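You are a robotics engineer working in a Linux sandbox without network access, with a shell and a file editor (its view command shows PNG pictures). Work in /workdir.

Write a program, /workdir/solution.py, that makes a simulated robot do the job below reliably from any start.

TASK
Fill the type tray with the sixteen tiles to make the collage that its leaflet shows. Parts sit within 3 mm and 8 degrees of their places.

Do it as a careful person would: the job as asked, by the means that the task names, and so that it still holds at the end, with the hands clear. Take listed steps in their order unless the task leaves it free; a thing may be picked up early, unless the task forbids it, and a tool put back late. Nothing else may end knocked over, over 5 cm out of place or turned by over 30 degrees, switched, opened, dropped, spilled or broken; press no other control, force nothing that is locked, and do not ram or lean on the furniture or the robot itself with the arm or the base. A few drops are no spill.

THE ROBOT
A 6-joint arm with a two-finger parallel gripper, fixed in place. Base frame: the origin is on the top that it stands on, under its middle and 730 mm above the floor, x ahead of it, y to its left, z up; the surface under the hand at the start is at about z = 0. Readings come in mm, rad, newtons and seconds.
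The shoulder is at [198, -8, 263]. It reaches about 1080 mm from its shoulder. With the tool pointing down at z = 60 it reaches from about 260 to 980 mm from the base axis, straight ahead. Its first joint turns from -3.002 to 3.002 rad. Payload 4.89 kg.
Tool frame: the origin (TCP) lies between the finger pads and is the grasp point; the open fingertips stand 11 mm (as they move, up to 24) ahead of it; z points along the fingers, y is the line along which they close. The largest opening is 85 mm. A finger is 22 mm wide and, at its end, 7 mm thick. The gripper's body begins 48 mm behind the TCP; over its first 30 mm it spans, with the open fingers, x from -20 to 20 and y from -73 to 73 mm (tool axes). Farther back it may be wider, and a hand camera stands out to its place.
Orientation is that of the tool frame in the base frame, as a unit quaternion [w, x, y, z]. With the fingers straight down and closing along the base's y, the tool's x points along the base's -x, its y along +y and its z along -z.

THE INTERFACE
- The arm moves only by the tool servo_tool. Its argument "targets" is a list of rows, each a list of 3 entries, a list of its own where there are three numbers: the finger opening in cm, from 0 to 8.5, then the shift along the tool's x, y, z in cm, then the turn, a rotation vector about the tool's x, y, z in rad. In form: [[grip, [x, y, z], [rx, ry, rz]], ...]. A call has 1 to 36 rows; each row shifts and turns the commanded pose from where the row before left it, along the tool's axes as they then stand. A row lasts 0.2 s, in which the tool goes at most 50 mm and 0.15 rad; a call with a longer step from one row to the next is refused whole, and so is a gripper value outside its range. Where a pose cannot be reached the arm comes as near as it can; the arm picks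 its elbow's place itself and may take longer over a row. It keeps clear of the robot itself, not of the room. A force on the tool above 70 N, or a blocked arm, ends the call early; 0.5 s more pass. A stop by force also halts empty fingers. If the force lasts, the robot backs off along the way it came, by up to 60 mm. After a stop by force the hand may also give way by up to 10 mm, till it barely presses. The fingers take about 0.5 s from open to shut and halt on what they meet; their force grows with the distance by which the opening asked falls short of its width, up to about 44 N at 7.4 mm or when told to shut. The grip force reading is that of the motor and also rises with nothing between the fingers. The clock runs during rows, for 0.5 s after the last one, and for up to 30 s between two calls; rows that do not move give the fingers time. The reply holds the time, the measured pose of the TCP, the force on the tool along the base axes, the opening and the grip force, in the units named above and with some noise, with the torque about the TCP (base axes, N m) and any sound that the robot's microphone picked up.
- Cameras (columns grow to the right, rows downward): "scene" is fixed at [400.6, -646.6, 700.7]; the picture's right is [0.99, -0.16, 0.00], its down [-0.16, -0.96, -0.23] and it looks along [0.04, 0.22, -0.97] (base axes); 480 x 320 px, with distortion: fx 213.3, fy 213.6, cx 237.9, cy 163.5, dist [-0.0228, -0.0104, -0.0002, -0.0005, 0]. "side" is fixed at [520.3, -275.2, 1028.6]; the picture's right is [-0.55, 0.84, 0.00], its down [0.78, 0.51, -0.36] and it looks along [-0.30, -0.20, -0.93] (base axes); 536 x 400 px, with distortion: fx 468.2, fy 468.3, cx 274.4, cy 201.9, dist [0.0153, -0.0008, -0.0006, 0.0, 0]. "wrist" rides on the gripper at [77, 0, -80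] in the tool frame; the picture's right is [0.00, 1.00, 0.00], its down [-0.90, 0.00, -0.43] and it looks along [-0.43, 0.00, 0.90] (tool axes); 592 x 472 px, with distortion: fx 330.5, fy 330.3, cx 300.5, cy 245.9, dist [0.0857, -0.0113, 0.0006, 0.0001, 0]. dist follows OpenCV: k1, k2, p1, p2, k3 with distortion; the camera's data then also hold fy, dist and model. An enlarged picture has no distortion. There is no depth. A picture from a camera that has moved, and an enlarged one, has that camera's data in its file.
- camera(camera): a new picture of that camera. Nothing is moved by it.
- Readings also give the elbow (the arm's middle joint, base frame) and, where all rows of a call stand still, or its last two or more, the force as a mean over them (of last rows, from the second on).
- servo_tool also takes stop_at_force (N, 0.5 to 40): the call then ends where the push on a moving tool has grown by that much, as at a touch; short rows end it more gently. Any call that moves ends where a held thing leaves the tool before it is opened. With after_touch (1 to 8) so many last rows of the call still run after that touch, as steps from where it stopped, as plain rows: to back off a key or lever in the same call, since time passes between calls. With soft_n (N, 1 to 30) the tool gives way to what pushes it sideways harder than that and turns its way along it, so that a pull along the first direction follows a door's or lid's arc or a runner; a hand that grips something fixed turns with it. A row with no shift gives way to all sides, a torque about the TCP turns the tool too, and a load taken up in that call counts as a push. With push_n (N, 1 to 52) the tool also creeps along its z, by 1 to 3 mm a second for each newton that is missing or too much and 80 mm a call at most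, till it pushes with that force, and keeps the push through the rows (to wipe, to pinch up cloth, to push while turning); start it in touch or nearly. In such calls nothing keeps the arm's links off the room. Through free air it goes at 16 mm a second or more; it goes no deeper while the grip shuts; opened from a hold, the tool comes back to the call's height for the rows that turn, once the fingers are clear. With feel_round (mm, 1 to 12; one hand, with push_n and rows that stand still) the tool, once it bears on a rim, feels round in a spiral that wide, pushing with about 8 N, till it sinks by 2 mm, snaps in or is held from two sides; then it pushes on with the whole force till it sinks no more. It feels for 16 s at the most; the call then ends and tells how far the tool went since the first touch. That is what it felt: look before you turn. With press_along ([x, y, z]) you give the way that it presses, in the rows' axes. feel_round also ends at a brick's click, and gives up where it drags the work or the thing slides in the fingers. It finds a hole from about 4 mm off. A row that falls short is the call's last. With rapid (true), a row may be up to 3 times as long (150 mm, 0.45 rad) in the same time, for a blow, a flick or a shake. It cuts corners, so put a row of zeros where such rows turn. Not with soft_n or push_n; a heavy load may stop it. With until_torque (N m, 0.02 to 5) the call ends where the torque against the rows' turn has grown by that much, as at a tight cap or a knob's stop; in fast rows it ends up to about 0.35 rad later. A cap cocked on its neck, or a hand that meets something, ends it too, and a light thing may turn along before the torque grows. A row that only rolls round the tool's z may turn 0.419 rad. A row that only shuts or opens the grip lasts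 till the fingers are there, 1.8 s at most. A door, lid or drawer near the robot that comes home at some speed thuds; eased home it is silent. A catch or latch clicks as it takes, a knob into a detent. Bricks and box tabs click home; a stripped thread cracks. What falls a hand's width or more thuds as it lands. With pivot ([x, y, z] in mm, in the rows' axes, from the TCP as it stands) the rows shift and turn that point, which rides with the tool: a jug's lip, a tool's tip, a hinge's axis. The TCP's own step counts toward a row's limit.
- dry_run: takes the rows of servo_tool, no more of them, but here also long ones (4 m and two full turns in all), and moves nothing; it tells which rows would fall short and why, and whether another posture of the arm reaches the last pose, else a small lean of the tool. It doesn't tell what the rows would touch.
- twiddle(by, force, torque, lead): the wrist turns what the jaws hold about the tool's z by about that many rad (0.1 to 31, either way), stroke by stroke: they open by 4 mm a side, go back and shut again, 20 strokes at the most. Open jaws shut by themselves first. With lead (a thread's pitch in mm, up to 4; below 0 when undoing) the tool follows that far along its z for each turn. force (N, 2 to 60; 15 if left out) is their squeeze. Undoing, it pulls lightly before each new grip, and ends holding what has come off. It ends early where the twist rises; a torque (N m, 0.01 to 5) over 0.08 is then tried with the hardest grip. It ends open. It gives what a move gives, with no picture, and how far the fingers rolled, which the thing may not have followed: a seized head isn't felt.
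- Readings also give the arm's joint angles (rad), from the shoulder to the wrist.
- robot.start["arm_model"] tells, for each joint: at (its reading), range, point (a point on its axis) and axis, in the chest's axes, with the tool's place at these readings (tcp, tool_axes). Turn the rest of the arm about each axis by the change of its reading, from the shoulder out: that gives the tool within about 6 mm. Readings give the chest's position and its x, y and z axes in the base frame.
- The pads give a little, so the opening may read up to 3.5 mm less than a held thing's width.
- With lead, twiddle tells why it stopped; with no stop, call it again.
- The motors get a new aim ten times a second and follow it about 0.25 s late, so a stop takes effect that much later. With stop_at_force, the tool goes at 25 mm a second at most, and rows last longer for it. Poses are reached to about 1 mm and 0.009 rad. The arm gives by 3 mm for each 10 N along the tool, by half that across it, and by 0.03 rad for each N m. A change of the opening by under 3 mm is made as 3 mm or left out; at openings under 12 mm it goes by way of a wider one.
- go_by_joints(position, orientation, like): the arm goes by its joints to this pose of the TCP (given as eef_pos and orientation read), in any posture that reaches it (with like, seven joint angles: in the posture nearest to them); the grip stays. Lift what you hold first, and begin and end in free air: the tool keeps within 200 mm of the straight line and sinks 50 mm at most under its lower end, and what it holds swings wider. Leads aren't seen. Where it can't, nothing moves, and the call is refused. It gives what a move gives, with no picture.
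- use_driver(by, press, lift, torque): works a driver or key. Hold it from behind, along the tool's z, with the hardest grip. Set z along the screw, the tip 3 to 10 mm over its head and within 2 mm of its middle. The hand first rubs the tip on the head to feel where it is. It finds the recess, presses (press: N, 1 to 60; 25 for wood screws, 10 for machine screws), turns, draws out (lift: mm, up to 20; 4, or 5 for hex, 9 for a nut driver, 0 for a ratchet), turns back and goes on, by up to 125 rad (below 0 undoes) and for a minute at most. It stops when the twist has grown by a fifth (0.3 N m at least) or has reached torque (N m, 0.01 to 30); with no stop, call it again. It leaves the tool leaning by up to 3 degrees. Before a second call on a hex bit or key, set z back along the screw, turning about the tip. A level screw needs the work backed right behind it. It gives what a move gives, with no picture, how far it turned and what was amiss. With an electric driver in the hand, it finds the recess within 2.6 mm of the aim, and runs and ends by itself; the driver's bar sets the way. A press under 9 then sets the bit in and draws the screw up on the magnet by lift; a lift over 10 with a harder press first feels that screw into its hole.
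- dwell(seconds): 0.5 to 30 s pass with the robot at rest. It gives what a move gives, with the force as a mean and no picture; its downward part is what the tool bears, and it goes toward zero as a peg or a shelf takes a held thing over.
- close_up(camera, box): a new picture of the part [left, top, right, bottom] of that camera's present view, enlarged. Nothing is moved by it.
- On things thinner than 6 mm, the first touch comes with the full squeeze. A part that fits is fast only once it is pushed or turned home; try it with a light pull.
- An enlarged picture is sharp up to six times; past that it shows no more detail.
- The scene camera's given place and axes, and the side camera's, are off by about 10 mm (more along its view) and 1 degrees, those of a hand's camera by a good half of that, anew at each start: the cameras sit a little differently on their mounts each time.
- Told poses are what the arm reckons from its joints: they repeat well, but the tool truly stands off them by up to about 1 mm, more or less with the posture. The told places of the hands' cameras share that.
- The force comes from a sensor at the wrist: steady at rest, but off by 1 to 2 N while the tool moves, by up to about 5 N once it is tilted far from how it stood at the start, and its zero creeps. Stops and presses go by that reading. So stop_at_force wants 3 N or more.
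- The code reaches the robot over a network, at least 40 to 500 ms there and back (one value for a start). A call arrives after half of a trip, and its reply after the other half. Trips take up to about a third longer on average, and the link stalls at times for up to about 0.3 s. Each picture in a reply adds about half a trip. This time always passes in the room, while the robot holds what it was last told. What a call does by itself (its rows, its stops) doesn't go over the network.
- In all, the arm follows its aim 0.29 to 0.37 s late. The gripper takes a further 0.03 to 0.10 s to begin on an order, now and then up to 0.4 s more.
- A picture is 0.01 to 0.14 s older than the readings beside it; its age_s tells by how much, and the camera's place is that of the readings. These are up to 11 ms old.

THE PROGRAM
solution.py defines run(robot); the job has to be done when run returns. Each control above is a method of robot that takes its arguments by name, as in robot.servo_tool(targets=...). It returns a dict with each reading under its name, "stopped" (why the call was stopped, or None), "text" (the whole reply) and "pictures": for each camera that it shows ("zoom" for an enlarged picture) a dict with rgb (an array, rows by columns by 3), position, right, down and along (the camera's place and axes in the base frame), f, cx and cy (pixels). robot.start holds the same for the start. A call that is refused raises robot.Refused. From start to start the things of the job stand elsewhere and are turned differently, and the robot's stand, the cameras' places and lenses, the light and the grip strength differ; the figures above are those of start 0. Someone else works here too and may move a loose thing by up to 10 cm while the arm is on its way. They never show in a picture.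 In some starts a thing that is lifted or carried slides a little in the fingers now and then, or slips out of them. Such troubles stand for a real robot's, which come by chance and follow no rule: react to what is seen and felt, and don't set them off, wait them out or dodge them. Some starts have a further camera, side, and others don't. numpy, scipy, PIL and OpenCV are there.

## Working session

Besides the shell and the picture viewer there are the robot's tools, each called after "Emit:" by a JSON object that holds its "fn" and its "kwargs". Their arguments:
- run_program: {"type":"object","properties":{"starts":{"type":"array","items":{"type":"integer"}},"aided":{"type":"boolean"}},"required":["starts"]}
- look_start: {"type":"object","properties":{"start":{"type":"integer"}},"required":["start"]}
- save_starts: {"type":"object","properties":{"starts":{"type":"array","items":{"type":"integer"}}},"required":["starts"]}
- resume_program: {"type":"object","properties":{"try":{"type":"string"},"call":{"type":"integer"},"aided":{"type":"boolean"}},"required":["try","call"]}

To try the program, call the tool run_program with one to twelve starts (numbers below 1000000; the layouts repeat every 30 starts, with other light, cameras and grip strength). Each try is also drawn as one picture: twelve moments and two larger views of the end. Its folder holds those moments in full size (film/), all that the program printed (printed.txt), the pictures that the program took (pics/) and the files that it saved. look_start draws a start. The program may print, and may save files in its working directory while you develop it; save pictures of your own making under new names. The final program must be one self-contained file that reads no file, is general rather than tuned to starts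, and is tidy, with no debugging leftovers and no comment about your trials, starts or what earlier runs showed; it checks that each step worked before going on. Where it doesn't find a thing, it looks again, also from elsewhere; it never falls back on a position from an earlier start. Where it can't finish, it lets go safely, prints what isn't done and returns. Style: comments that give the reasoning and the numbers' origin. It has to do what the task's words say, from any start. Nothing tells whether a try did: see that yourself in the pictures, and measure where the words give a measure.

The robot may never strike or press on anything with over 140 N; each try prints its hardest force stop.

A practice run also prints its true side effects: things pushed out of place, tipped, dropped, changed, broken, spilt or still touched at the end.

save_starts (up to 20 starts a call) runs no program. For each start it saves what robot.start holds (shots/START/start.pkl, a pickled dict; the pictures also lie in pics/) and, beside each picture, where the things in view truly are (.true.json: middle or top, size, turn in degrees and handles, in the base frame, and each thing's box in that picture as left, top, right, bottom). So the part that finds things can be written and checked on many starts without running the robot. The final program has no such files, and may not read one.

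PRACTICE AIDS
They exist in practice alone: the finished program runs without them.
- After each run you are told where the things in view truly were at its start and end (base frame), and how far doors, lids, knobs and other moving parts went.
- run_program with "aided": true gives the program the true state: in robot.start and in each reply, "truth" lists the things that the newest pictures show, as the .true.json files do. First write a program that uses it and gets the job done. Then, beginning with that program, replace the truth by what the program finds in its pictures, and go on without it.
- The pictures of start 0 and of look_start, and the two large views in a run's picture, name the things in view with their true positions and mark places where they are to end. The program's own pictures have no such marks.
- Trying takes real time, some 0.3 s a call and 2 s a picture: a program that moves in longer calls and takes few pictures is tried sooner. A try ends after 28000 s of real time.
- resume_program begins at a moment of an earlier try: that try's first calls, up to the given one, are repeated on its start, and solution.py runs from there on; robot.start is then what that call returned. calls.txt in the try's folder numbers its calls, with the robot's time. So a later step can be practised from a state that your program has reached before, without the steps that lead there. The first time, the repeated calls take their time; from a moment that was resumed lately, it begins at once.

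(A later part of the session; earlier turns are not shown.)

```bash
cd /workdir && cat src/25_room.py src/30_arm.py
```

```text
# -------------------------------------------------- seeing the board, leaflet and tray


def inside(x, y, width, depth):
    """How far points lie inside a centred rectangle; below 0 outside it."""
    return np.minimum(width / 2 - np.abs(x), depth / 2 - np.abs(y))


def locate(evidence, shape, radius, around, reach, cell, angles):
    """Slide and turn a flat shape over the plane of the pose `around`.

    evidence(points) and shape(x, y) are positive on the thing and negative beside it.
    Returns the pose where they agree best, and their agreement, which is 1 at most.
    """
    def plane(half):
        ticks = np.arange(-half, half + 1.0) * cell
        return np.meshgrid(ticks, ticks)

    half, slack = int(radius / cell), int(reach / cell)
    x, y = plane(half + slack)
    image = evidence(apply(around, np.dstack([x, y, 0 * x]))).astype(np.float32)
    x, y = plane(half)
    found = []
    for angle in np.asarray(angles) * DEG:
        cos, sin = polar(1, angle)
        weights = shape(cos * x + sin * y, cos * y - sin * x).astype(np.float32)
        _, score, _, spot = cv2.minMaxLoc(cv2.matchTemplate(image, weights, cv2.TM_CCORR))
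        found.append((score / np.abs(weights).sum(), angle, spot))
    score, angle, spot = max(found)
    return around @ pose_of(np.append((np.array(spot) - slack) * cell, 0), turn(Z * angle)), score


def find_board(views, around=None):
    """The board is the large rectangle with green all round it. Its frame has x along
    it and y away from the robot. Without `around` it is sought all round the robot."""
    band = 50 if around is None else 20

    def shape(x, y):
        depth = inside(x, y, *BOARD_SIZE)
        return np.clip(depth / 4, -1, 1) * (np.abs(depth) < band)

    def evidence(points):
        return np.clip(sum(view.not_green(points) for view in views), -1, 1)

    search = ((pose_of(Z * BOARD_TOP), 900, 10, np.arange(0, 180, 2)) if around is None else
              (around, 60, 2.5, np.arange(-4, 4.1, 0.33)))
    board, score = locate(evidence, shape, norm(BOARD_SIZE) / 2 + band, *search)
    return (board if board[:3, 1] @ board[:3, 3] > 0 else board @ spun(Z * np.pi)), score


def find_leaflet(view, board):
    """The leaflet's foot is a white strip on the green behind the board. Its frame lies
    in the middle of that foot, with y away from the board. Its sides are then found in
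    the plane of the sheet, which leans back."""
    def shape(length):
        def weights(x, y):
            depth = np.minimum(LEAFLET_SIZE[0] / 2 - np.abs(x), y)
            return np.clip(depth / 3, -1, 1) * (np.abs(depth) < 15) * (y < length)
        return weights

    def evidence(points):
        return view.not_green(points) * (apply(inv(board), points)[..., 1] > BOARD_SIZE[1] / 2 + 4)

    behind = board @ pose_of((0, BOARD_SIZE[1] / 2, -BOARD_TOP))
    foot, score = locate(evidence, shape(35), 235, behind, 150, 2.5, np.arange(-15, 15.1, 0.5))
    sheet = foot @ spun(X * (np.pi / 2 - LEAFLET_LEAN))
    found, _ = locate(evidence, shape(100), 235, sheet, 30, 1.25, [0])
    return foot @ pose_of(X * (inv(sheet) @ found)[0, 3]), score


def white_of(view, board):
    """The colour of the board, which covers more of its outline than all that is on it."""
    spots = apply(board, grid(range(-340, 341, 10), range(-140, 141, 10), (0,)))
    colours = sample(view.colours, (view.project(spots[view.sees(spots)])[None] - 0.5) / 2)[0]
    return np.median(colours[colours[:, 2] > np.percentile(colours[:, 2], 35)], axis=0)


def tray_edges(tiles, view, pose):
    """The tray's outline against the board, and the rims of its empty pockets."""
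    eye = apply(inv(pose), view.eye)
    top, foot, rims = Edges(), Edges(), Edges()
    top.add_rectangle((0, 0, 0), *TRAY_SIZE, "tray")
    top.keep(lambda points, outward: ((points - eye) * outward).sum(axis=1) > 0)
    foot.add_rectangle(-Z * TRAY_HEIGHT, *TRAY_SIZE, "tray", weight=0.1)  # blurred by its shadow
    foot.keep(lambda points, outward: ((points - eye) * outward).sum(axis=1) < 0)
    for tile in tiles:
        if not tile.seated:
            rims.add_rectangle((*tile.pocket[:2], 0), *tile.pocket[2:], None, outward=-1)
    top.rows += foot.rows + rims.rows
    return top


def fit_tray(view, tiles, pose, stages, stiffness):
    """Fit the tray near a pose, leaving out what the tiles in it hide there. Its long edges
    still fit if it is off along them, so the support is that of the worse direction."""
    def support_across(axis):
        edges = tray_edges(tiles, view, pose).keep(lambda _, outward: outward @ axis != 0)
        return align(view, pose, lambda *_: edges, stages[-1:], FIXED)[1]

    clear = view.open.copy()
    for tile in tiles:
        if tile.seated:
            for points, _ in tile.parts:
                view.cover(apply(pose @ tile.seat, points), 1.0)
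    pose, _ = align(view, pose, lambda *at: tray_edges(tiles, *at), stages, stiffness)
    support = min(support_across(X), support_across(Y))
    view.open = clear
    return pose, support


# Stiffnesses for align: a thing that may be anywhere, one that lies level, and one held still.
FREE = (0.01, 0.01, 0.01, 3, 3, 3)
LEVEL = (0.01, 0.01, 0.3, 3e4, 3e4, 3)
FIXED = (1e6,) * 6
TRAY_ROUGH = ((9, True), (5, True), (3, True), (2, False), (1.5, False), (1, False))
TRAY_FINE = ((1.8, False), (1.2, False), (0.8, False))


def find_tray(view, tiles, around, reach, angles):
    """Seek the tray by its brown within `reach` of a pose, at these angles to it. Only
    the pockets tell its two ways round apart, so both are fitted if both are asked for."""
    def shape(x, y):
        depth = inside(x, y, *TRAY_SIZE)
        weights = np.clip(depth / 3, -1, 1) * (np.abs(depth) < 20)
        for tile in tiles:
            px, py, width, length = tile.pocket
            weights *= ~(tile.seated & (inside(x - px, y - py, width, length) > 0))
        return weights

    rough, _ = locate(lambda points: view.votes("tray", view.project(points)), shape,
                      norm(TRAY_SIZE) / 2 + 20, around, reach, 3, angles)
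    ways = [rough, rough @ spun(Z * np.pi)] if np.ptp(angles) > 170 else [rough]
    return max((fit_tray(view, tiles, way, TRAY_ROUGH, LEVEL) for way in ways), key=lambda f: f[1])


def calibrate(sights, tray):
    """The hand camera's mount and the tray's pose that agree best with pairs of a
    tool pose and the tray's pose as the camera saw it from there."""
    corners = box(*TRAY_SIZE, 0, 0)[::2] * 0.6

    def misses(x):
        mount, pose = TOLD_MOUNT @ nudge(x[:6]), tray @ nudge(x[6:])
        # A fit is good to 0.3 mm across the line of sight and to 0.6 mm along it.
        seen = [(apply(inv(tool @ mount) @ pose, corners) - apply(sight, corners)) / (0.3, 0.3, 0.6)
                for tool, sight in sights]
        return np.concatenate([np.ravel(seen), x[:6] / (8, 8, 8, 0.01, 0.01, 0.01),
                               [(pose[2, 3] - RIM) / 0.4], pose[2, :2] / 0.002])

    fit = least_squares(misses, np.zeros(12), loss="soft_l1", x_scale=[1, 1, 1, .01, .01, .01] * 2)
    return TOLD_MOUNT @ nudge(fit.x[:6]), tray @ nudge(fit.x[6:])


# ------------------------------------------------------------- what is in the way


class Solid:
    """A convex thing in the base frame."""

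    def __init__(self, points):
        self.points = points
        self.low, self.high = points.min(axis=0), points.max(axis=0)
        self.planes = np.unique(ConvexHull(points).equations.round(3), axis=0)

    def distance(self, points):
        """The distance of points from the farthest face; below 0 inside."""
        return (points @ self.planes[:, :3].T + self.planes[:, 3]).max(axis=1)


def clearance(balls, solids, enough=20.0):
    """The least room, up to `enough`, between balls (x, y, z, radius) and solids."""
    centres, reach = balls[:, :3], balls[:, 3:] + enough
    low, high = centres - reach, centres + reach
    lowest, highest = low.min(axis=0), high.max(axis=0)
    for solid in solids:
        if (lowest < solid.high).all() and (highest > solid.low).all():
            close = ((low < solid.high) & (high > solid.low)).all(axis=1)
            if close.any():
                enough = min(enough, (solid.distance(centres[close]) - balls[close, 3]).min())
    return enough


def slab(height):
    """All that lies below a height."""
    return Solid(box(4000, 4000, -500, height))


class Room:
    """Where the board, the leaflet, the tray and the tiles are thought to be."""

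    def __init__(self):
        self.board = self.leaflet = self.tray = None
        self.tiles = make_tiles()

    def move_tray(self, pose):
        self.tray = pose
        for tile in self.tiles:
            if tile.seated:
                tile.pose = pose @ tile.seat

    def others(self, tile):
        """The tiles, but for one, whose places are known."""
        return [other for other in self.tiles if other is not tile and other.pose is not None]

    def tall_things(self):
        """The robot's foot plate and the leaflet on its stand: they also hide things."""
        things = [skin(*FOOT_PLATE, 60)]
        if self.leaflet is not None:
            width, length = LEAFLET_SIZE
            top = polar(length, np.pi / 2 - LEAFLET_LEAN)
            side = [share * np.array(top) for share in np.linspace(0, 1, 6)] + [(LEAFLET_STAND, 0)]
            things.append(apply(self.leaflet, np.array(
                [(x, y, z) for x in np.linspace(-width / 2, width / 2, 8) for y, z in side])))
        return things

    def solids(self, without=None):
        """Everything that the hand must keep off, but for one tile."""
        shapes = self.tall_things() + [apply(self.board, box(*BOARD_SIZE, -BOARD_TOP, 0))]
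        # The table ends at walls, behind the board and past its far end.
        length, depth = np.array(BOARD_SIZE) / 2 + WALL_GAP
        far = np.sign(self.board[:3, 0] @ self.board[:3, 3])
        for offset in (Y * (depth + 1000), X * far * (length + 1000)):
            shapes.append(apply(self.board, box(2000, 2000, 0, 2000) + offset))
        if self.tray is not None:
            shapes.append(apply(self.tray, box(*TRAY_SIZE, -TRAY_HEIGHT, 0)))
            handle = box(*HANDLE_SIZE, -TRAY_HEIGHT, -6) - Y * (TRAY_SIZE[1] + HANDLE_SIZE[1]) / 2
            shapes.append(apply(self.tray, handle))
        for tile in self.others(without):
            shapes += [apply(tile.pose, points) for points, _ in tile.parts]
        return [slab(0)] + [Solid(points) for points in shapes]

    def levels(self, point):
        """The heights at which a tile can rest there; near the board's edge, both."""
        if inside(*apply(inv(self.tray), point)[:2], *TRAY_SIZE) > 0:
            return BOARD_TOP, RIM - POCKET_DEPTH, RIM
        depth = inside(*apply(inv(self.board), point)[:2], *BOARD_SIZE)
        return (BOARD_TOP,) if depth > 4 else (0,) if depth < -4 else (0, BOARD_TOP)

    def settle(self, tile, pose, eye):
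        """A seen pose, set on what it rests on, and the odds that a tile lies like that.

        One picture tells a tile's distance only to 4 per cent, so it may slide that far along
        the line of sight. Lying on an edge tilts a tile by 11 degrees or more.
        """
        centre, odds = tile.centre(pose), 1.0 if tilt(pose) < 40 * DEG else 0.85
        if tilt(pose) < 7 * DEG:
            axes = turn(np.cross(pose[:3, 2], Z)) @ pose[:3, :3]
            pose = pose_of(centre - axes @ tile.middle, axes)
            foot = pose[:3, 3]
        else:
            foot = min(apply(pose, tile.points), key=lambda point: point[2])
        sight = centre - eye
        share = min(((level - foot[2]) / sight[2] for level in self.levels(foot)), key=abs)
        if abs(share) < 0.045:
            return shifted(pose, sight * share), odds
        # Only another tile can hold it up there, and nothing lets it sink any lower.
        perched = share > 0 and any(norm(other.centre() - centre) < other.radius + tile.radius
                                    for other in self.others(tile))
        return pose, 0.75 if perched else 0.4

    def free_spots(self, tile):
        """A few places on the board where a tile would have the most room, in easy reach."""
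        others = [Solid(apply(other.pose, other.points)) for other in self.others(tile)]
        others.append(Solid(apply(self.tray, box(*TRAY_SIZE, -TRAY_HEIGHT, 0))))
        spots = apply(self.board, grid(range(-320, 321, 16), range(-116, 101, 12), (0,)))
        room = np.min([solid.distance(spots + Z * 6) for solid in others], axis=0)
        score = np.minimum(room, 100) - 0.2 * np.maximum(np.abs(norm(spots, axis=1) - 580) - 130, 0)
        chosen = []
        for k in np.argsort(-score):
            if room[k] > tile.radius + 8 and all(norm(spots[k] - spot) > 90 for spot in chosen):
                chosen.append(spots[k])
        return chosen[:4]


# ----------------------------------------------------------------------- the arm

DOWN = np.diag([-1.0, 1.0, -1.0])  # the tool pointing down
JOINTS = [0, 1, 3, 4, 5, 6]  # of the seven that are told, the third never turns
ROW_SHIFT, ROW_TURN, ROWS = 36, 0.125, 36  # a row may go 50 mm and 0.15 rad; 36 to a call


def between(start, end, step):
    """Poses from one pose to another on a straight line, `step` apart at most."""
    distance, angle = gap(start, end)
    count = int(max(distance / step, angle / ROW_TURN)) + 1
    vector = turn_vector(inv(start) @ end)
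    return [pose_of(start[:3, 3] + share * (end - start)[:3, 3], start[:3, :3] @ turn(share * vector))
            for share in np.arange(1, count + 1) / count]


class Arm:
    """The robot's readings, its kinematics and its moves."""

    def __init__(self, robot):
        self.robot = robot
        model, chest = robot.start["arm_model"], np.array(robot.start["chest position"])
        self.rest, self.limits = np.array(model["at"])[JOINTS], np.array(model["range"])[JOINTS]
        self.limits[0, 0] = -1.93  # about where dry_run has the elbow meet the robot's own mast
        self.points = np.array(model["point"])[JOINTS] + chest
        self.axes = unit(np.array(model["axis"])[JOINTS])
        self.tool = pose_of(model["tcp"] + chest,
                            Rotation.from_matrix(np.transpose(model["tool_axes"])).as_matrix())
        self.asked = WIDE_OPEN
        self.read(robot.start)
        self.aim = self.pose  # the pose that the motors were last told

    def read(self, reply):
        """Take the readings of a reply; tell whether the call ran to its end."""
        w, x, y, z = reply["orientation"]
        self.pose = pose_of(reply["eef_pos"], Rotation.from_quat([x, y, z, w]).as_matrix())
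        self.joints = np.array(reply["joint angles"])[JOINTS]
        self.opening = reply["opening"]
        return not reply["stopped"] and "out of reach" not in reply["text"]

    def forward(self, joints):
        """The tool's pose, and each joint's point and axis."""
        chain, points, axes = np.eye(4), [], []
        for point, axis, angle in zip(self.points, self.axes, joints - self.rest):
            points.append(apply(chain, point))
            axes.append(chain[:3, :3] @ axis)
            spin = turn(axis * angle)
            chain = chain @ pose_of(point - spin @ point, spin)
        return chain @ self.tool, np.array(points), np.array(axes)

    def margin(self, joints):
        """Above 1 where the joints keep well off their limits, as the model is rough, and off
        a stretched elbow or wrist, where small moves take large turns."""
        spare = np.minimum(joints - self.limits[:, 0], self.limits[:, 1] - joints)
        return min(spare.min() / 0.08, joints[2] / 0.33, np.sin(joints[4]) / 0.25)

    def solve(self, pose, before=None):
        """The joint angles for a pose, elbow up, or None. On the way, from the angles `before`,
        half the margin will do, and so will any step that leads out of a tighter spot."""
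        if before is None:
            x, y = (pose[:3, 3] - 242 * pose[:3, 2] - self.points[0])[:2]  # the wrist
            joints = np.array([np.arctan2(y, x) - 0.3, 0.5, 1.7, 2.2, 1.57, 0])
            reached, _, axes = self.forward(joints)
            joints[5] = turn_vector(pose @ inv(reached)) @ axes[5]
        else:
            joints = before.copy()
        for _ in range(25):
            reached, points, axes = self.forward(joints)
            miss = np.append((pose - reached)[:3, 3] / 300, turn_vector(pose @ inv(reached)))
            if np.abs(miss).max() < 3e-4:
                if before is None:
                    joints[5] = (joints[5] + np.pi) % (2 * np.pi) - np.pi
                needed = 1 if before is None else min(0.5, self.margin(before) - 0.2)
                return joints if self.margin(joints) > needed else None
            slopes = np.vstack([np.cross(axes, reached[:3, 3] - points).T / 300, axes.T])
            step = np.linalg.solve(slopes.T @ slopes + 1e-4 * np.eye(6), slopes.T @ miss)
            joints += step / max(1, np.abs(step).max() / 0.5)
        return None

    def wrist_balls(self, joints):
        """Balls round the forearm's end and the three wrist joints."""
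        tool, points, _ = self.forward(joints)
        return balls([(points[2] + 2 * points[3]) / 3, points[3], points[4], apply(tool, -242 * Z)], 66)

    def sweep(self, start, end):
        """Poses between two (pose, joints) pairs: the TCP goes straight, and the tool turns
        as the joints would turn it, which is never through the end of the wrist's roll."""
        (a, from_joints), (b, to_joints) = start, end

        def at(share):
            axes = self.forward(from_joints + share * (to_joints - from_joints))[0][:3, :3]
            return pose_of(a[:3, 3] + share * (b - a)[:3, 3], axes)

        probes = [at(share) for share in np.linspace(0, 1, 7)]
        angle = 6 * max(gap(*pair)[1] for pair in zip(probes, probes[1:]))
        count = int(max(gap(a, b)[0] / ROW_SHIFT, angle / ROW_TURN)) + 1
        return [at(k / count) for k in range(1, count)] + [b]

    def rows(self, poses):
        steps = [inv(a) @ b for a, b in zip([self.aim, *poses], poses)]
        return [[self.asked / 10, (step[:3, 3] / 10).tolist(), turn_vector(step).tolist()]
                for step in steps]

    def reaches(self, poses, then=()):
        """Ask the robot, which knows its own body, whether it can follow these poses, which
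        are thinned out to fit one call, and go on to each of the poses `then`."""
        picks = np.unique(np.linspace(0, len(poses) - 1, ROWS - len(then)).round().astype(int))
        try:
            reply = self.robot.dry_run(targets=self.rows([*(poses[k] for k in picks), *then]))
        except self.robot.Refused:
            return False
        return "would fall short" not in reply["text"]

    def follow(self, poses, **options):
        """Go through these poses and let the arm settle; tell whether nothing stopped it."""
        rows = self.rows([*poses, poses[-1]])
        done = all(self.read(self.robot.servo_tool(targets=rows[k:k + ROWS], **options))
                   for k in range(0, len(rows), ROWS))
        aim = poses[-1] if done else min(
            [self.aim, *poses], key=lambda pose: np.dot(gap(pose, self.pose), (1, 200)))
        # Rows add up, so the aim is reckoned along. The joints stick, which scatters the
        # tool about its aim by half a millimetre; chasing that would only widen the scatter.
        error = np.append((inv(aim) @ self.pose)[:3, 3], turn_vector(inv(aim) @ self.pose))
        scatter = np.repeat((0.6, 0.007), 3)
        self.aim = aim @ nudge(error - 0.8 * np.clip(error, -scatter, scatter))
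        return done

    def lines(self, *legs, **options):
        """Go straight to one pose after another; each leg is a pose and the mm of a row."""
        poses = [self.aim]
        for goal, step in legs:
            poses += between(poses[-1], goal, step)
        return self.follow(poses[1:], **options)

    def grip(self, opening):
        self.asked = opening
        self.follow([self.aim] * 2)


# ------------------------------------------------------------------------ grasps

PAD_DEPTH = 8  # the pads' middle lies this far behind the fingertips
STAND_OFF = 55  # from this far back the camera sees a whole tile past the fingers


class Grasp:
    """A way to hold a tile: the pads' middle and the tool's axes in the tile's frame,
    the width between the pads, and a cost that tells how second-rate it is."""

    def __init__(self, spot, axes, width, cost):
        self.pose = pose_of(spot, axes) @ pose_of(Z * (PAD_DEPTH - tip_reach(width)))
        self.width, self.cost = width, cost


def side_grasp(tile, angle, pitch, cost, on_base=False, shallow=False):
    """The jaws close along `angle` from the tile's x, on its ornament or on its base, and
    `pitch` leans the tool about that line; above 0 it raises the camera. On the base
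    they take the middle or, `shallow`, the end that is towards the hand."""
    lowest = 2 if on_base else tile.tip_height
    axes = turn(Z * (angle - 90) * DEG) @ DOWN
    spans = np.vstack([points for points, _ in tile.parts if points[:, 2].max() > lowest + 1]) @ axes
    low, high = spans.min(axis=0), spans.max(axis=0)
    # A leaning finger's lower corner, 11 mm from its middle, is kept at that height.
    cos, sin = polar(1, pitch * DEG)
    height = lowest + 11 * abs(sin) + PAD_DEPTH * max(cos, 0)
    spot = axes @ (shallow * np.sign(sin) * (low[0] + 2), (low[1] + high[1]) / 2, -height)
    return Grasp(spot, axes @ turn(Y * pitch * DEG), high[1] - low[1], cost)


def both_ways(angles):
    return [angle + flip for angle in angles for flip in (0, 180)]


def seating_grasps(tile):
    """Grasps by the ornament, with which a tile can go into its pocket. The camera sees a
    held tile best with the tool upright; and as the rows fill from the back and from the
    right, it sees the most pockets from the left."""
    sides = {90: 0, 270: 0.7, 180: 1, 0: 1.5}
    return [side_grasp(tile, angle, pitch, (pitch / 15) ** 2 + sides.get(angle, 2.2))
            for angle in both_ways(tile.jaw_angles) for pitch in range(-40, 41, 10)]


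def relay_grasps(tile):
    """Grasps to set a tile down elsewhere. The nearer the tool is to the tile's own upright,
    the more upright it can be set down; the base gives the pads the best hold."""
    found = [side_grasp(tile, angle, pitch, abs(pitch) / 10 + shallow, True, shallow)
             for angle in both_ways((0, 90)) for pitch in range(-170, 181, 10) for shallow in (0, 1)]
    found += [side_grasp(tile, angle, pitch, abs(pitch) / 10 + 1.5)
              for angle in both_ways(tile.jaw_angles) for pitch in range(-90, 91, 10)]
    return found + face_grasps(tile)


def face_grasps(tile):
    """Grasps for a tile that lies on its side with an end against something: one pad on its
    underside, the other on its ornament's top or beside it on the base's rim. They only get
    it into the open, so they cost the most."""
    half = tile.size / 2
    body = grid(np.linspace(-half[0], half[0], 31), np.linspace(-half[1], half[1], 31),
                np.arange(TILE_THICKNESS, tile.height + 1))
    body = body[np.min([Solid(points).distance(body) for points, _ in tile.parts], axis=0) < 0.4]
    found = []
    for angle, end in itertools.product(range(0, 360, 10), (-1, 1)):
        axes = turn(Z * angle * DEG) @ turn(X * end * 90 * DEG)
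        x, _, z = (body @ axes).T
        for aside, short in itertools.product(range(-36, 37, 3), range(1, 14, 3)):
            # The pad has to cover 3 mm of the highest thing that comes within 1.5 mm of it.
            depth = np.minimum(11 - np.abs(x - aside), PAD_DEPTH - short - z)
            covered, width = (body[depth > least, 2].max(initial=0) for least in (3, -1.5))
            if covered > max(width - 2, 0):
                spot = Z * width / 2 + axes @ (aside, 0, -short)
                found.append(Grasp(spot, axes, width, 20 + (abs(aside) + short) / 8))
    return found


def backed(tool, by):
    """A tool pose drawn back along the fingers."""
    return tool @ pose_of(-Z * by)


def lean(tool):
    """How far the tool is from pointing down."""
    return np.pi - tilt(tool)


def cheapest_first(options, extra_cost):
    """Yield options in the order of their whole cost. Each comes with a first cost;
    extra_cost(option) is slow, so it is only asked when needed. It may be infinite."""
    queue = [(cost, k, False, option) for k, (cost, option) in enumerate(options)]
    heapq.heapify(queue)
    while queue:
        cost, k, whole, option = heapq.heappop(queue)
        if whole:
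            yield option
        elif (extra := extra_cost(option)) < np.inf:
            heapq.heappush(queue, (cost + extra, k, True, option))
```

```bash
cd /workdir && cat src/40_job.py
```

```text
# ------------------------------------------------------------- moving and looking

CARRY = RIM + 40  # the lowest height to travel at: ornaments stand up to 29 mm over the rim
TRIES = 30  # so many poses, best first, are put to the robot before it is given up
SURE, LIKELY = 0.55, 0.3  # Sighting qualities; a wrong tile or pose mostly stays under 0.25


class Upset(Exception):
    """Something isn't as it was thought to be; it takes a new look before going on."""


class Stuck(Exception):
    """The job can't go on."""


class Robot:
    """The arm and its camera in the room: going places safely, and looking."""

    def __init__(self, robot):
        self.robot, self.arm, self.room = robot, Arm(robot), Room()
        self.mount, self.white = TOLD_MOUNT, None
        self.lens = View(robot.start["pictures"]["wrist"])
        # The tile in the hand, its pose in the tool's frame, and its width between the pads.
        self.load = self.held = self.width = None

    def holding(self):
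        """Whether the opening is that of the grasp; the pads give by up to 3.5 mm."""
        return -6 < self.arm.opening - self.width < 4

    def check_load(self):
        if self.load is not None and not self.holding():
            raise Upset("the tile has slipped out")

    def body(self):
        """Balls on the hand and on what it holds, in the tool's frame."""
        if self.load is None:
            return hand_balls(self.arm.asked)
        return np.vstack([hand_balls(self.arm.opening), balls(apply(self.held, self.load.points), 0)])

    def raised(self, tool, body, height):
        return shifted(tool, Z * max(0, height - apply(tool, body[:, :3])[:, 2].min()))

    def route(self, goal, detour):
        """Poses that lead to a goal: straight up, across and straight down, or None.

        Nothing here overhangs, so the upright legs are as free as their lower ends. The way
        across is as low as it can be; a detour leads it by the board's front half.
        """
        arm, body = self.arm, self.body()
        solids = self.room.solids(without=self.load)
        hub = apply(self.room.board, -60 * Y)

        def inward(tool):
            way = (hub - tool[:3, 3]) * (1, 1, 0)
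            return shifted(tool, unit(way) * min(norm(way), 150))

        def across(corners):
            stations = [(corners[0], arm.solve(corners[0], arm.joints))]
            stations += [(corner, arm.solve(corner)) for corner in corners[1:]]
            if any(joints is None for _, joints in stations):
                return None
            poses, joints = [], stations[0][1]
            needed = min(12, *(clearance(moved(corners[k], body), solids) - 1 for k in (0, -1)))
            for start, end in zip(stations, stations[1:]):
                for pose in arm.sweep(start, end):
                    joints = arm.solve(pose, joints)
                    if joints is None or clearance(np.vstack([moved(pose, body), arm.wrist_balls(joints)]),
                                                   solids + [slab(CARRY - 18)]) < needed:
                        return None
                    poses.append(pose)
                poses.append(end[0])  # a row of rest keeps the arm from cutting the corner
            return poses

        for height in (CARRY, CARRY + 70, 330):
            a, b = self.raised(arm.aim, body, height), self.raised(goal, body, height)
            poses = across([a, inward(a), inward(b), b] if detour else [a, b])
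            if poses:
                return between(arm.aim, a, 25) + [a] + poses + between(b, goal, 20)
        return None

    def go(self, goal, then=()):
        """Go to a pose from which the poses `then` are in reach too; tell whether that worked."""
        self.check_load()
        for detour in (False, True):
            poses = self.route(goal, detour)
            if poses and self.arm.reaches(poses, then):
                arrived = self.arm.follow(poses)
                self.check_load()
                return arrived
        return self.back_out() and self.go(goal, then)

    def back_out(self):
        """Close by the robot's body even the way straight up can be barred. If it is, rise on
        a slant instead, and tell whether that worked."""
        arm, body = self.arm, self.body()
        top = self.raised(arm.aim, body, CARRY + 70)
        if arm.reaches(between(arm.aim, top, 25)):
            return False
        solids = self.room.solids(without=self.load)
        needed = min(5, clearance(moved(arm.aim, body), solids) - 1)
        for length, heading in itertools.product((40, 100), (0, -45, 45, -90, 90)):
            poses = between(arm.aim, shifted(top, (*polar(length, heading * DEG), 0)), 10)
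            if all(clearance(moved(pose, body), solids) > needed for pose in poses) and arm.reaches(poses):
                return arm.follow(poses)
        return False

    def free(self, tool, solids, body, margin):
        """Whether the arm reaches a pose, and keeps a margin there."""
        if clearance(moved(tool, body), solids) < margin:
            return False
        joints = self.arm.solve(tool)
        return joints is not None and clearance(self.arm.wrist_balls(joints), solids) > 5

    def view(self, point=None, radius=None):
        """A picture from the hand: all of it, or enlarged to a radius about a point."""
        camera = self.lens.pose = self.arm.pose @ self.mount
        if point is None:
            picture = self.robot.camera(camera="wrist")["pictures"]["wrist"]
        else:
            size = np.array(self.lens.shape[::-1])
            half = size / 2 * np.clip(2 * radius * self.lens.scale(point) / size[1], 1 / 6, 0.98)
            middle = np.clip(self.lens.project(point), half, size - half)
            corners = np.concatenate([middle - half, middle + half]).round().astype(int)
            picture = self.robot.close_up(camera="wrist", box=corners.tolist())["pictures"]["zoom"]
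        view = View(picture, camera, self.white)
        for low, high in finger_boxes(self.arm.opening):  # they look 2 mm shorter than they feel
            view.cover(apply(backed(self.arm.pose, 2), skin(low, high, 15)), 1.0)
        return view

    def look_from(self, point, distance, slant=(0, 0), roll=None, off_axis=12):
        """Bring the camera to a distance from a point, which it then sees `off_axis` degrees
        above the picture's middle. It stands as nearly as it can at this slant (degrees
        along the base's x and y) with its picture's right at this roll, or as it is now."""
        if roll is None:
            roll = np.arctan2(*self.arm.pose[1::-1, 1])
        solids, body = self.room.solids(without=self.load), self.body()
        slants = [slant, (0, 0)] + [polar(s, a * DEG) for s in (15, 30, 42) for a in range(0, 360, 45)]
        options = []
        for (x, y), change in itertools.product(slants, range(-150, 181, 30)):
            tip = turn(np.array([-y, x, 0]) * DEG)
            axes = tip @ turn(Z * (roll + change * DEG)) @ turn(X * (180 - off_axis) * DEG)
            options.append((norm(np.subtract((x, y), slant)) + abs(change) / 6,
                            pose_of(point + tip[:, 2] * distance, axes) @ inv(self.mount)))
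        screens = [Solid(points) for points in self.room.tall_things()]

        def blocked(tool):
            sight = balls(np.linspace(point, apply(tool, self.mount[:3, 3]), 12)[1:], 0)
            fine = clearance(sight, screens) > 5 and self.free(tool, solids + [slab(CARRY - 18)], body, 15)
            # A line of sight that passes close by a tall thing may lose part of a tile to it.
            return 2 * (20 - clearance(sight[1:], screens)) if fine else np.inf

        return any(self.go(tool) for tool in itertools.islice(cheapest_first(options, blocked), TRIES))


class Scout(Robot):
    """Finding the board, the leaflet, the tray and the tiles."""

    def overview(self, attempt):
        """A picture of the whole board, with the leaflet at the top, clear of the fingers.
        At 500 mm it spans 900 mm. Further attempts look from other sides."""
        board = self.room.board
        slant = polar(12 * (attempt > 0), attempt * 2.1)
        if not self.look_from(board[:3, 3], 500, slant, np.arctan2(*board[1::-1, 0]), off_axis=4):
            raise Stuck("there is no way to look over the board")
        return self.view()

    def find_room(self):
        room, pictures = self.room, self.robot.start["pictures"]
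        room.board, score = find_board([View(picture) for picture in pictures.values()])
        for attempt in range(4):
            # A board in plain view scores 0.5 to 0.8, the table's edge alone about 0.35.
            if score < 0.42:
                fresh = [self.robot.camera(camera=name)["pictures"][name] for name in pictures]
                room.board, score = find_board([View(picture) for picture in fresh])
            # Until the leaflet is seen, all that lies behind the board is taken for it.
            room.leaflet = room.board @ pose_of((0, BOARD_SIZE[1] / 2 + 10, -BOARD_TOP))
            view, tool = self.overview(attempt), self.arm.pose
            room.board, score = find_board([view], room.board)
            if score < 0.42:
                continue
            view.white = self.white = white_of(view, room.board)
            tray, support = find_tray(view, room.tiles, shifted(room.board, Z * TRAY_HEIGHT),
                                      330, np.arange(0, 180, 3))
            room.leaflet, leaflet_score = find_leaflet(view, room.board)
            if support > 0.45 and leaflet_score > 0.4:
                room.move_tray(tray)
                if self.calibrate_camera():
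                    view.pose = tool @ self.mount
                    room.board, _ = find_board([view], room.board)
                    room.leaflet, _ = find_leaflet(view, room.board)
                    return
        raise Stuck("the board, the leaflet and the tray were not all found")

    def calibrate_camera(self):
        """Find where the hand camera truly sits: it is told only to 6 mm. Rolling the hand
        over the tray shows its place sideways, and slanting it, along its view."""
        room, sights = self.room, []
        along = np.arctan2(*room.board[1::-1, 0])
        for slant, heading, roll in ((0, 0, 0), (35, 180, 60), (35, 270, 90), (0, 0, 180), (35, 0, 180),
                                     (35, 270, 180), (35, 180, 180), (20, 0, 270)):
            if not self.look_from(room.tray[:3, 3], 240, polar(slant, along + heading * DEG),
                                  along + roll * DEG, off_axis=8):
                continue
            view = self.view()
            tray, support = find_tray(view, room.tiles, room.tray, 120, np.arange(-30, 31, 2))
            tray, support = fit_tray(view, room.tiles, tray, TRAY_FINE, FREE)
            if support < 0.5:
                continue
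            if gap(tray, room.tray)[0] > (30 if len(sights) < 3 else 12):
                sights = []  # the tray was moved
            sights.append((self.arm.pose, inv(view.pose) @ tray))
            self.mount, tray = calibrate(sights, tray)
            room.move_tray(tray)
        return len(sights) >= 5

    def tray_view(self):
        """A whole picture, less what the held tile hides."""
        view = self.view()
        if self.load is not None:
            view.cover(apply(self.arm.pose @ self.held, self.load.points), 3)
        return view

    def track_tray(self):
        """Measure the tray from close by; False if it wasn't where it had been. From so near
        its ends may be out of sight and one divider can pass for another, so a tray that
        has moved is sought from further off."""
        tray, support = fit_tray(self.tray_view(), self.room.tiles, self.room.tray, TRAY_FINE, LEVEL)
        if support < 0.35:  # in place it is 0.45 or more, and off its place about 0.15
            self.find_tray_again()
            return False
        self.room.move_tray(tray)
        return True

    def find_tray_again(self):
        """Seek the tray up to 150 mm off, lying across a picture that holds all of it."""
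        room = self.room
        for attempt in range(4):
            way = room.tray[:2, 0] * np.sign(room.tray[:, 0] @ self.arm.pose[:, 1])
            slant = polar(15 * (attempt > 0), attempt * 2.1)
            if self.look_from(room.tray[:3, 3], 330 + 40 * attempt, slant, np.arctan2(*way[::-1])):
                tray, support = find_tray(self.tray_view(), room.tiles, room.tray, 150, np.arange(-60, 61, 2))
                if support > 0.5:
                    room.move_tray(tray)
                    return
        raise Stuck("the tray is not to be found")

    def sight(self, tile, view, centre, spread):
        """Seek a tile in a view; return the quality and the pose, set on what is under it."""
        def worth(sighting):
            odds = self.room.settle(tile, sighting.pose, view.eye)[1]
            return sighting.quality * sighting.shown ** 2 * odds

        options = attitudes(tile)
        found = [seek_tile(tile, view, centre, spread, options, worth)]
        if RIM in self.room.levels(centre):
            upright = [axes for axes in options if axes[2, 2] == 1]
            found.append(seek_tile(tile.sunk(), view, centre, spread, upright, worth))
        best = max(found, key=worth)
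        return worth(best), self.room.settle(tile, best.pose, view.eye)[0]

    def survey_views(self, points, attempt):
        """Enlarged views of these points, 300 mm across. Each attempt has another slant."""
        views = []
        for point in points:
            if self.look_from(point, 340, polar(20 * (attempt > 0), attempt * 2.1)):
                views.append(self.view(point, 150))
                for points in self.room.tall_things():
                    views[-1].cover(points[points[:, 2] > 40])  # a tile at their foot stays in view
        return views

    def survey_points(self, wide):
        """Points whose views cover the board and 130 mm round it or, wide, 280 mm."""
        xs, ys = (((-460, -230, 0, 230, 460), (-290, -50, 170)) if wide else
                  ((-345, -115, 115, 345), (-125, 110)))
        points = apply(self.room.board, np.array(
            [(x, y, 0) for k, y in enumerate(ys) for x in xs[::(-1) ** k]]))
        # Those on the foot plate move out beside it, ahead or to the side, whichever is nearer.
        for point in points:
            depths = np.add(FOOT_PLATE[1][:2], 80) - (point[0], abs(point[1]))
            if depths.min() > 0:
                point += depths.min() * (X if depths[0] < depths[1] else Y * np.sign(point[1]))
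        return points

    def claims(self, tile, views):
        """The poses that a tile may have in these views, each with its quality, best first."""
        spots = [(score, view, spot) for view in views for score, spot in likely_spots(tile, view)]
        found = []
        for _, view, spot in sorted(spots, key=lambda entry: -entry[0])[:5]:
            found.append(self.sight(tile, view, spot, 22))
            if found[-1][0] > SURE + 0.05:
                break
        return sorted((claim for claim in found if claim[0] > LIKELY), key=lambda claim: -claim[0])

    def survey(self, attempt):
        """Look over the board for all loose tiles. A part of a large tile can pass for a small
        one, so the large ones come first, and each is blanked out once it is found."""
        views = self.survey_views(self.survey_points(wide=False), attempt)
        for tile in sorted(self.room.tiles, key=lambda tile: (not tile.seated, -tile.size.prod())):
            claims = [(1, tile.pose)] if tile.seated else self.claims(tile, views)
            for quality, pose in claims[:1]:
                tile.pose = pose
                for view in views if quality > (SURE + LIKELY) / 2 else ():
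                    view.cover(apply(pose, tile.points))

    def verify(self, tile, pose, attempt):
        """Look from close by whether a tile is near a pose, and take down how it lies.
        That takes a sure fit, or two from different sides that agree."""
        for look in range(attempt, attempt + 3):
            centre = tile.centre(pose)
            if self.look_from(centre, 200, polar(26 if look else 12, 3 + look * 2.1), off_axis=18):
                quality, seen = self.sight(tile, self.view(centre, tile.radius + 35), centre, 35)
                if quality < LIKELY:
                    break
                if quality > SURE or near(tile.nearest(seen, pose), pose, 5, 12):
                    tile.pose = seen
                    return True
                pose = seen
        return False

    def find_tile(self, tile, last=None):
        """Seek a tile round where it was last, then all over the table, from several sides."""
        tile.pose = None
        rounds = [[last]] * 2 * (last is not None)
        rounds += [self.survey_points(wide) for wide in (False, True, False, True)]
        for attempt, points in enumerate(rounds):
            views = self.survey_views(points, attempt)
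            twins = [other for other in self.room.others(tile) if other.colour == tile.colour]
            for view, twin in itertools.product(views, twins):
                if twin.seated or Sighting(twin, view, twin.pose, ROUGH[1:]).quality > LIKELY:
                    view.cover(apply(twin.pose, twin.points))
            if any(self.verify(tile, pose, attempt) for _, pose in self.claims(tile, views)[:3]):
                return
            if len(points) > 1:
                self.find_tray_again()  # it may have been moved, with tiles that now mislead
        raise Stuck(f"the {tile.name} tile is not to be found")

    def inspect(self, tile, attempt=0):
        """Look at a tile from close by, and seek it further off if it isn't there."""
        if tile.pose is None:
            self.find_tile(tile)
        elif not self.verify(tile, tile.pose, attempt):
            self.find_tile(tile, tile.centre())
```

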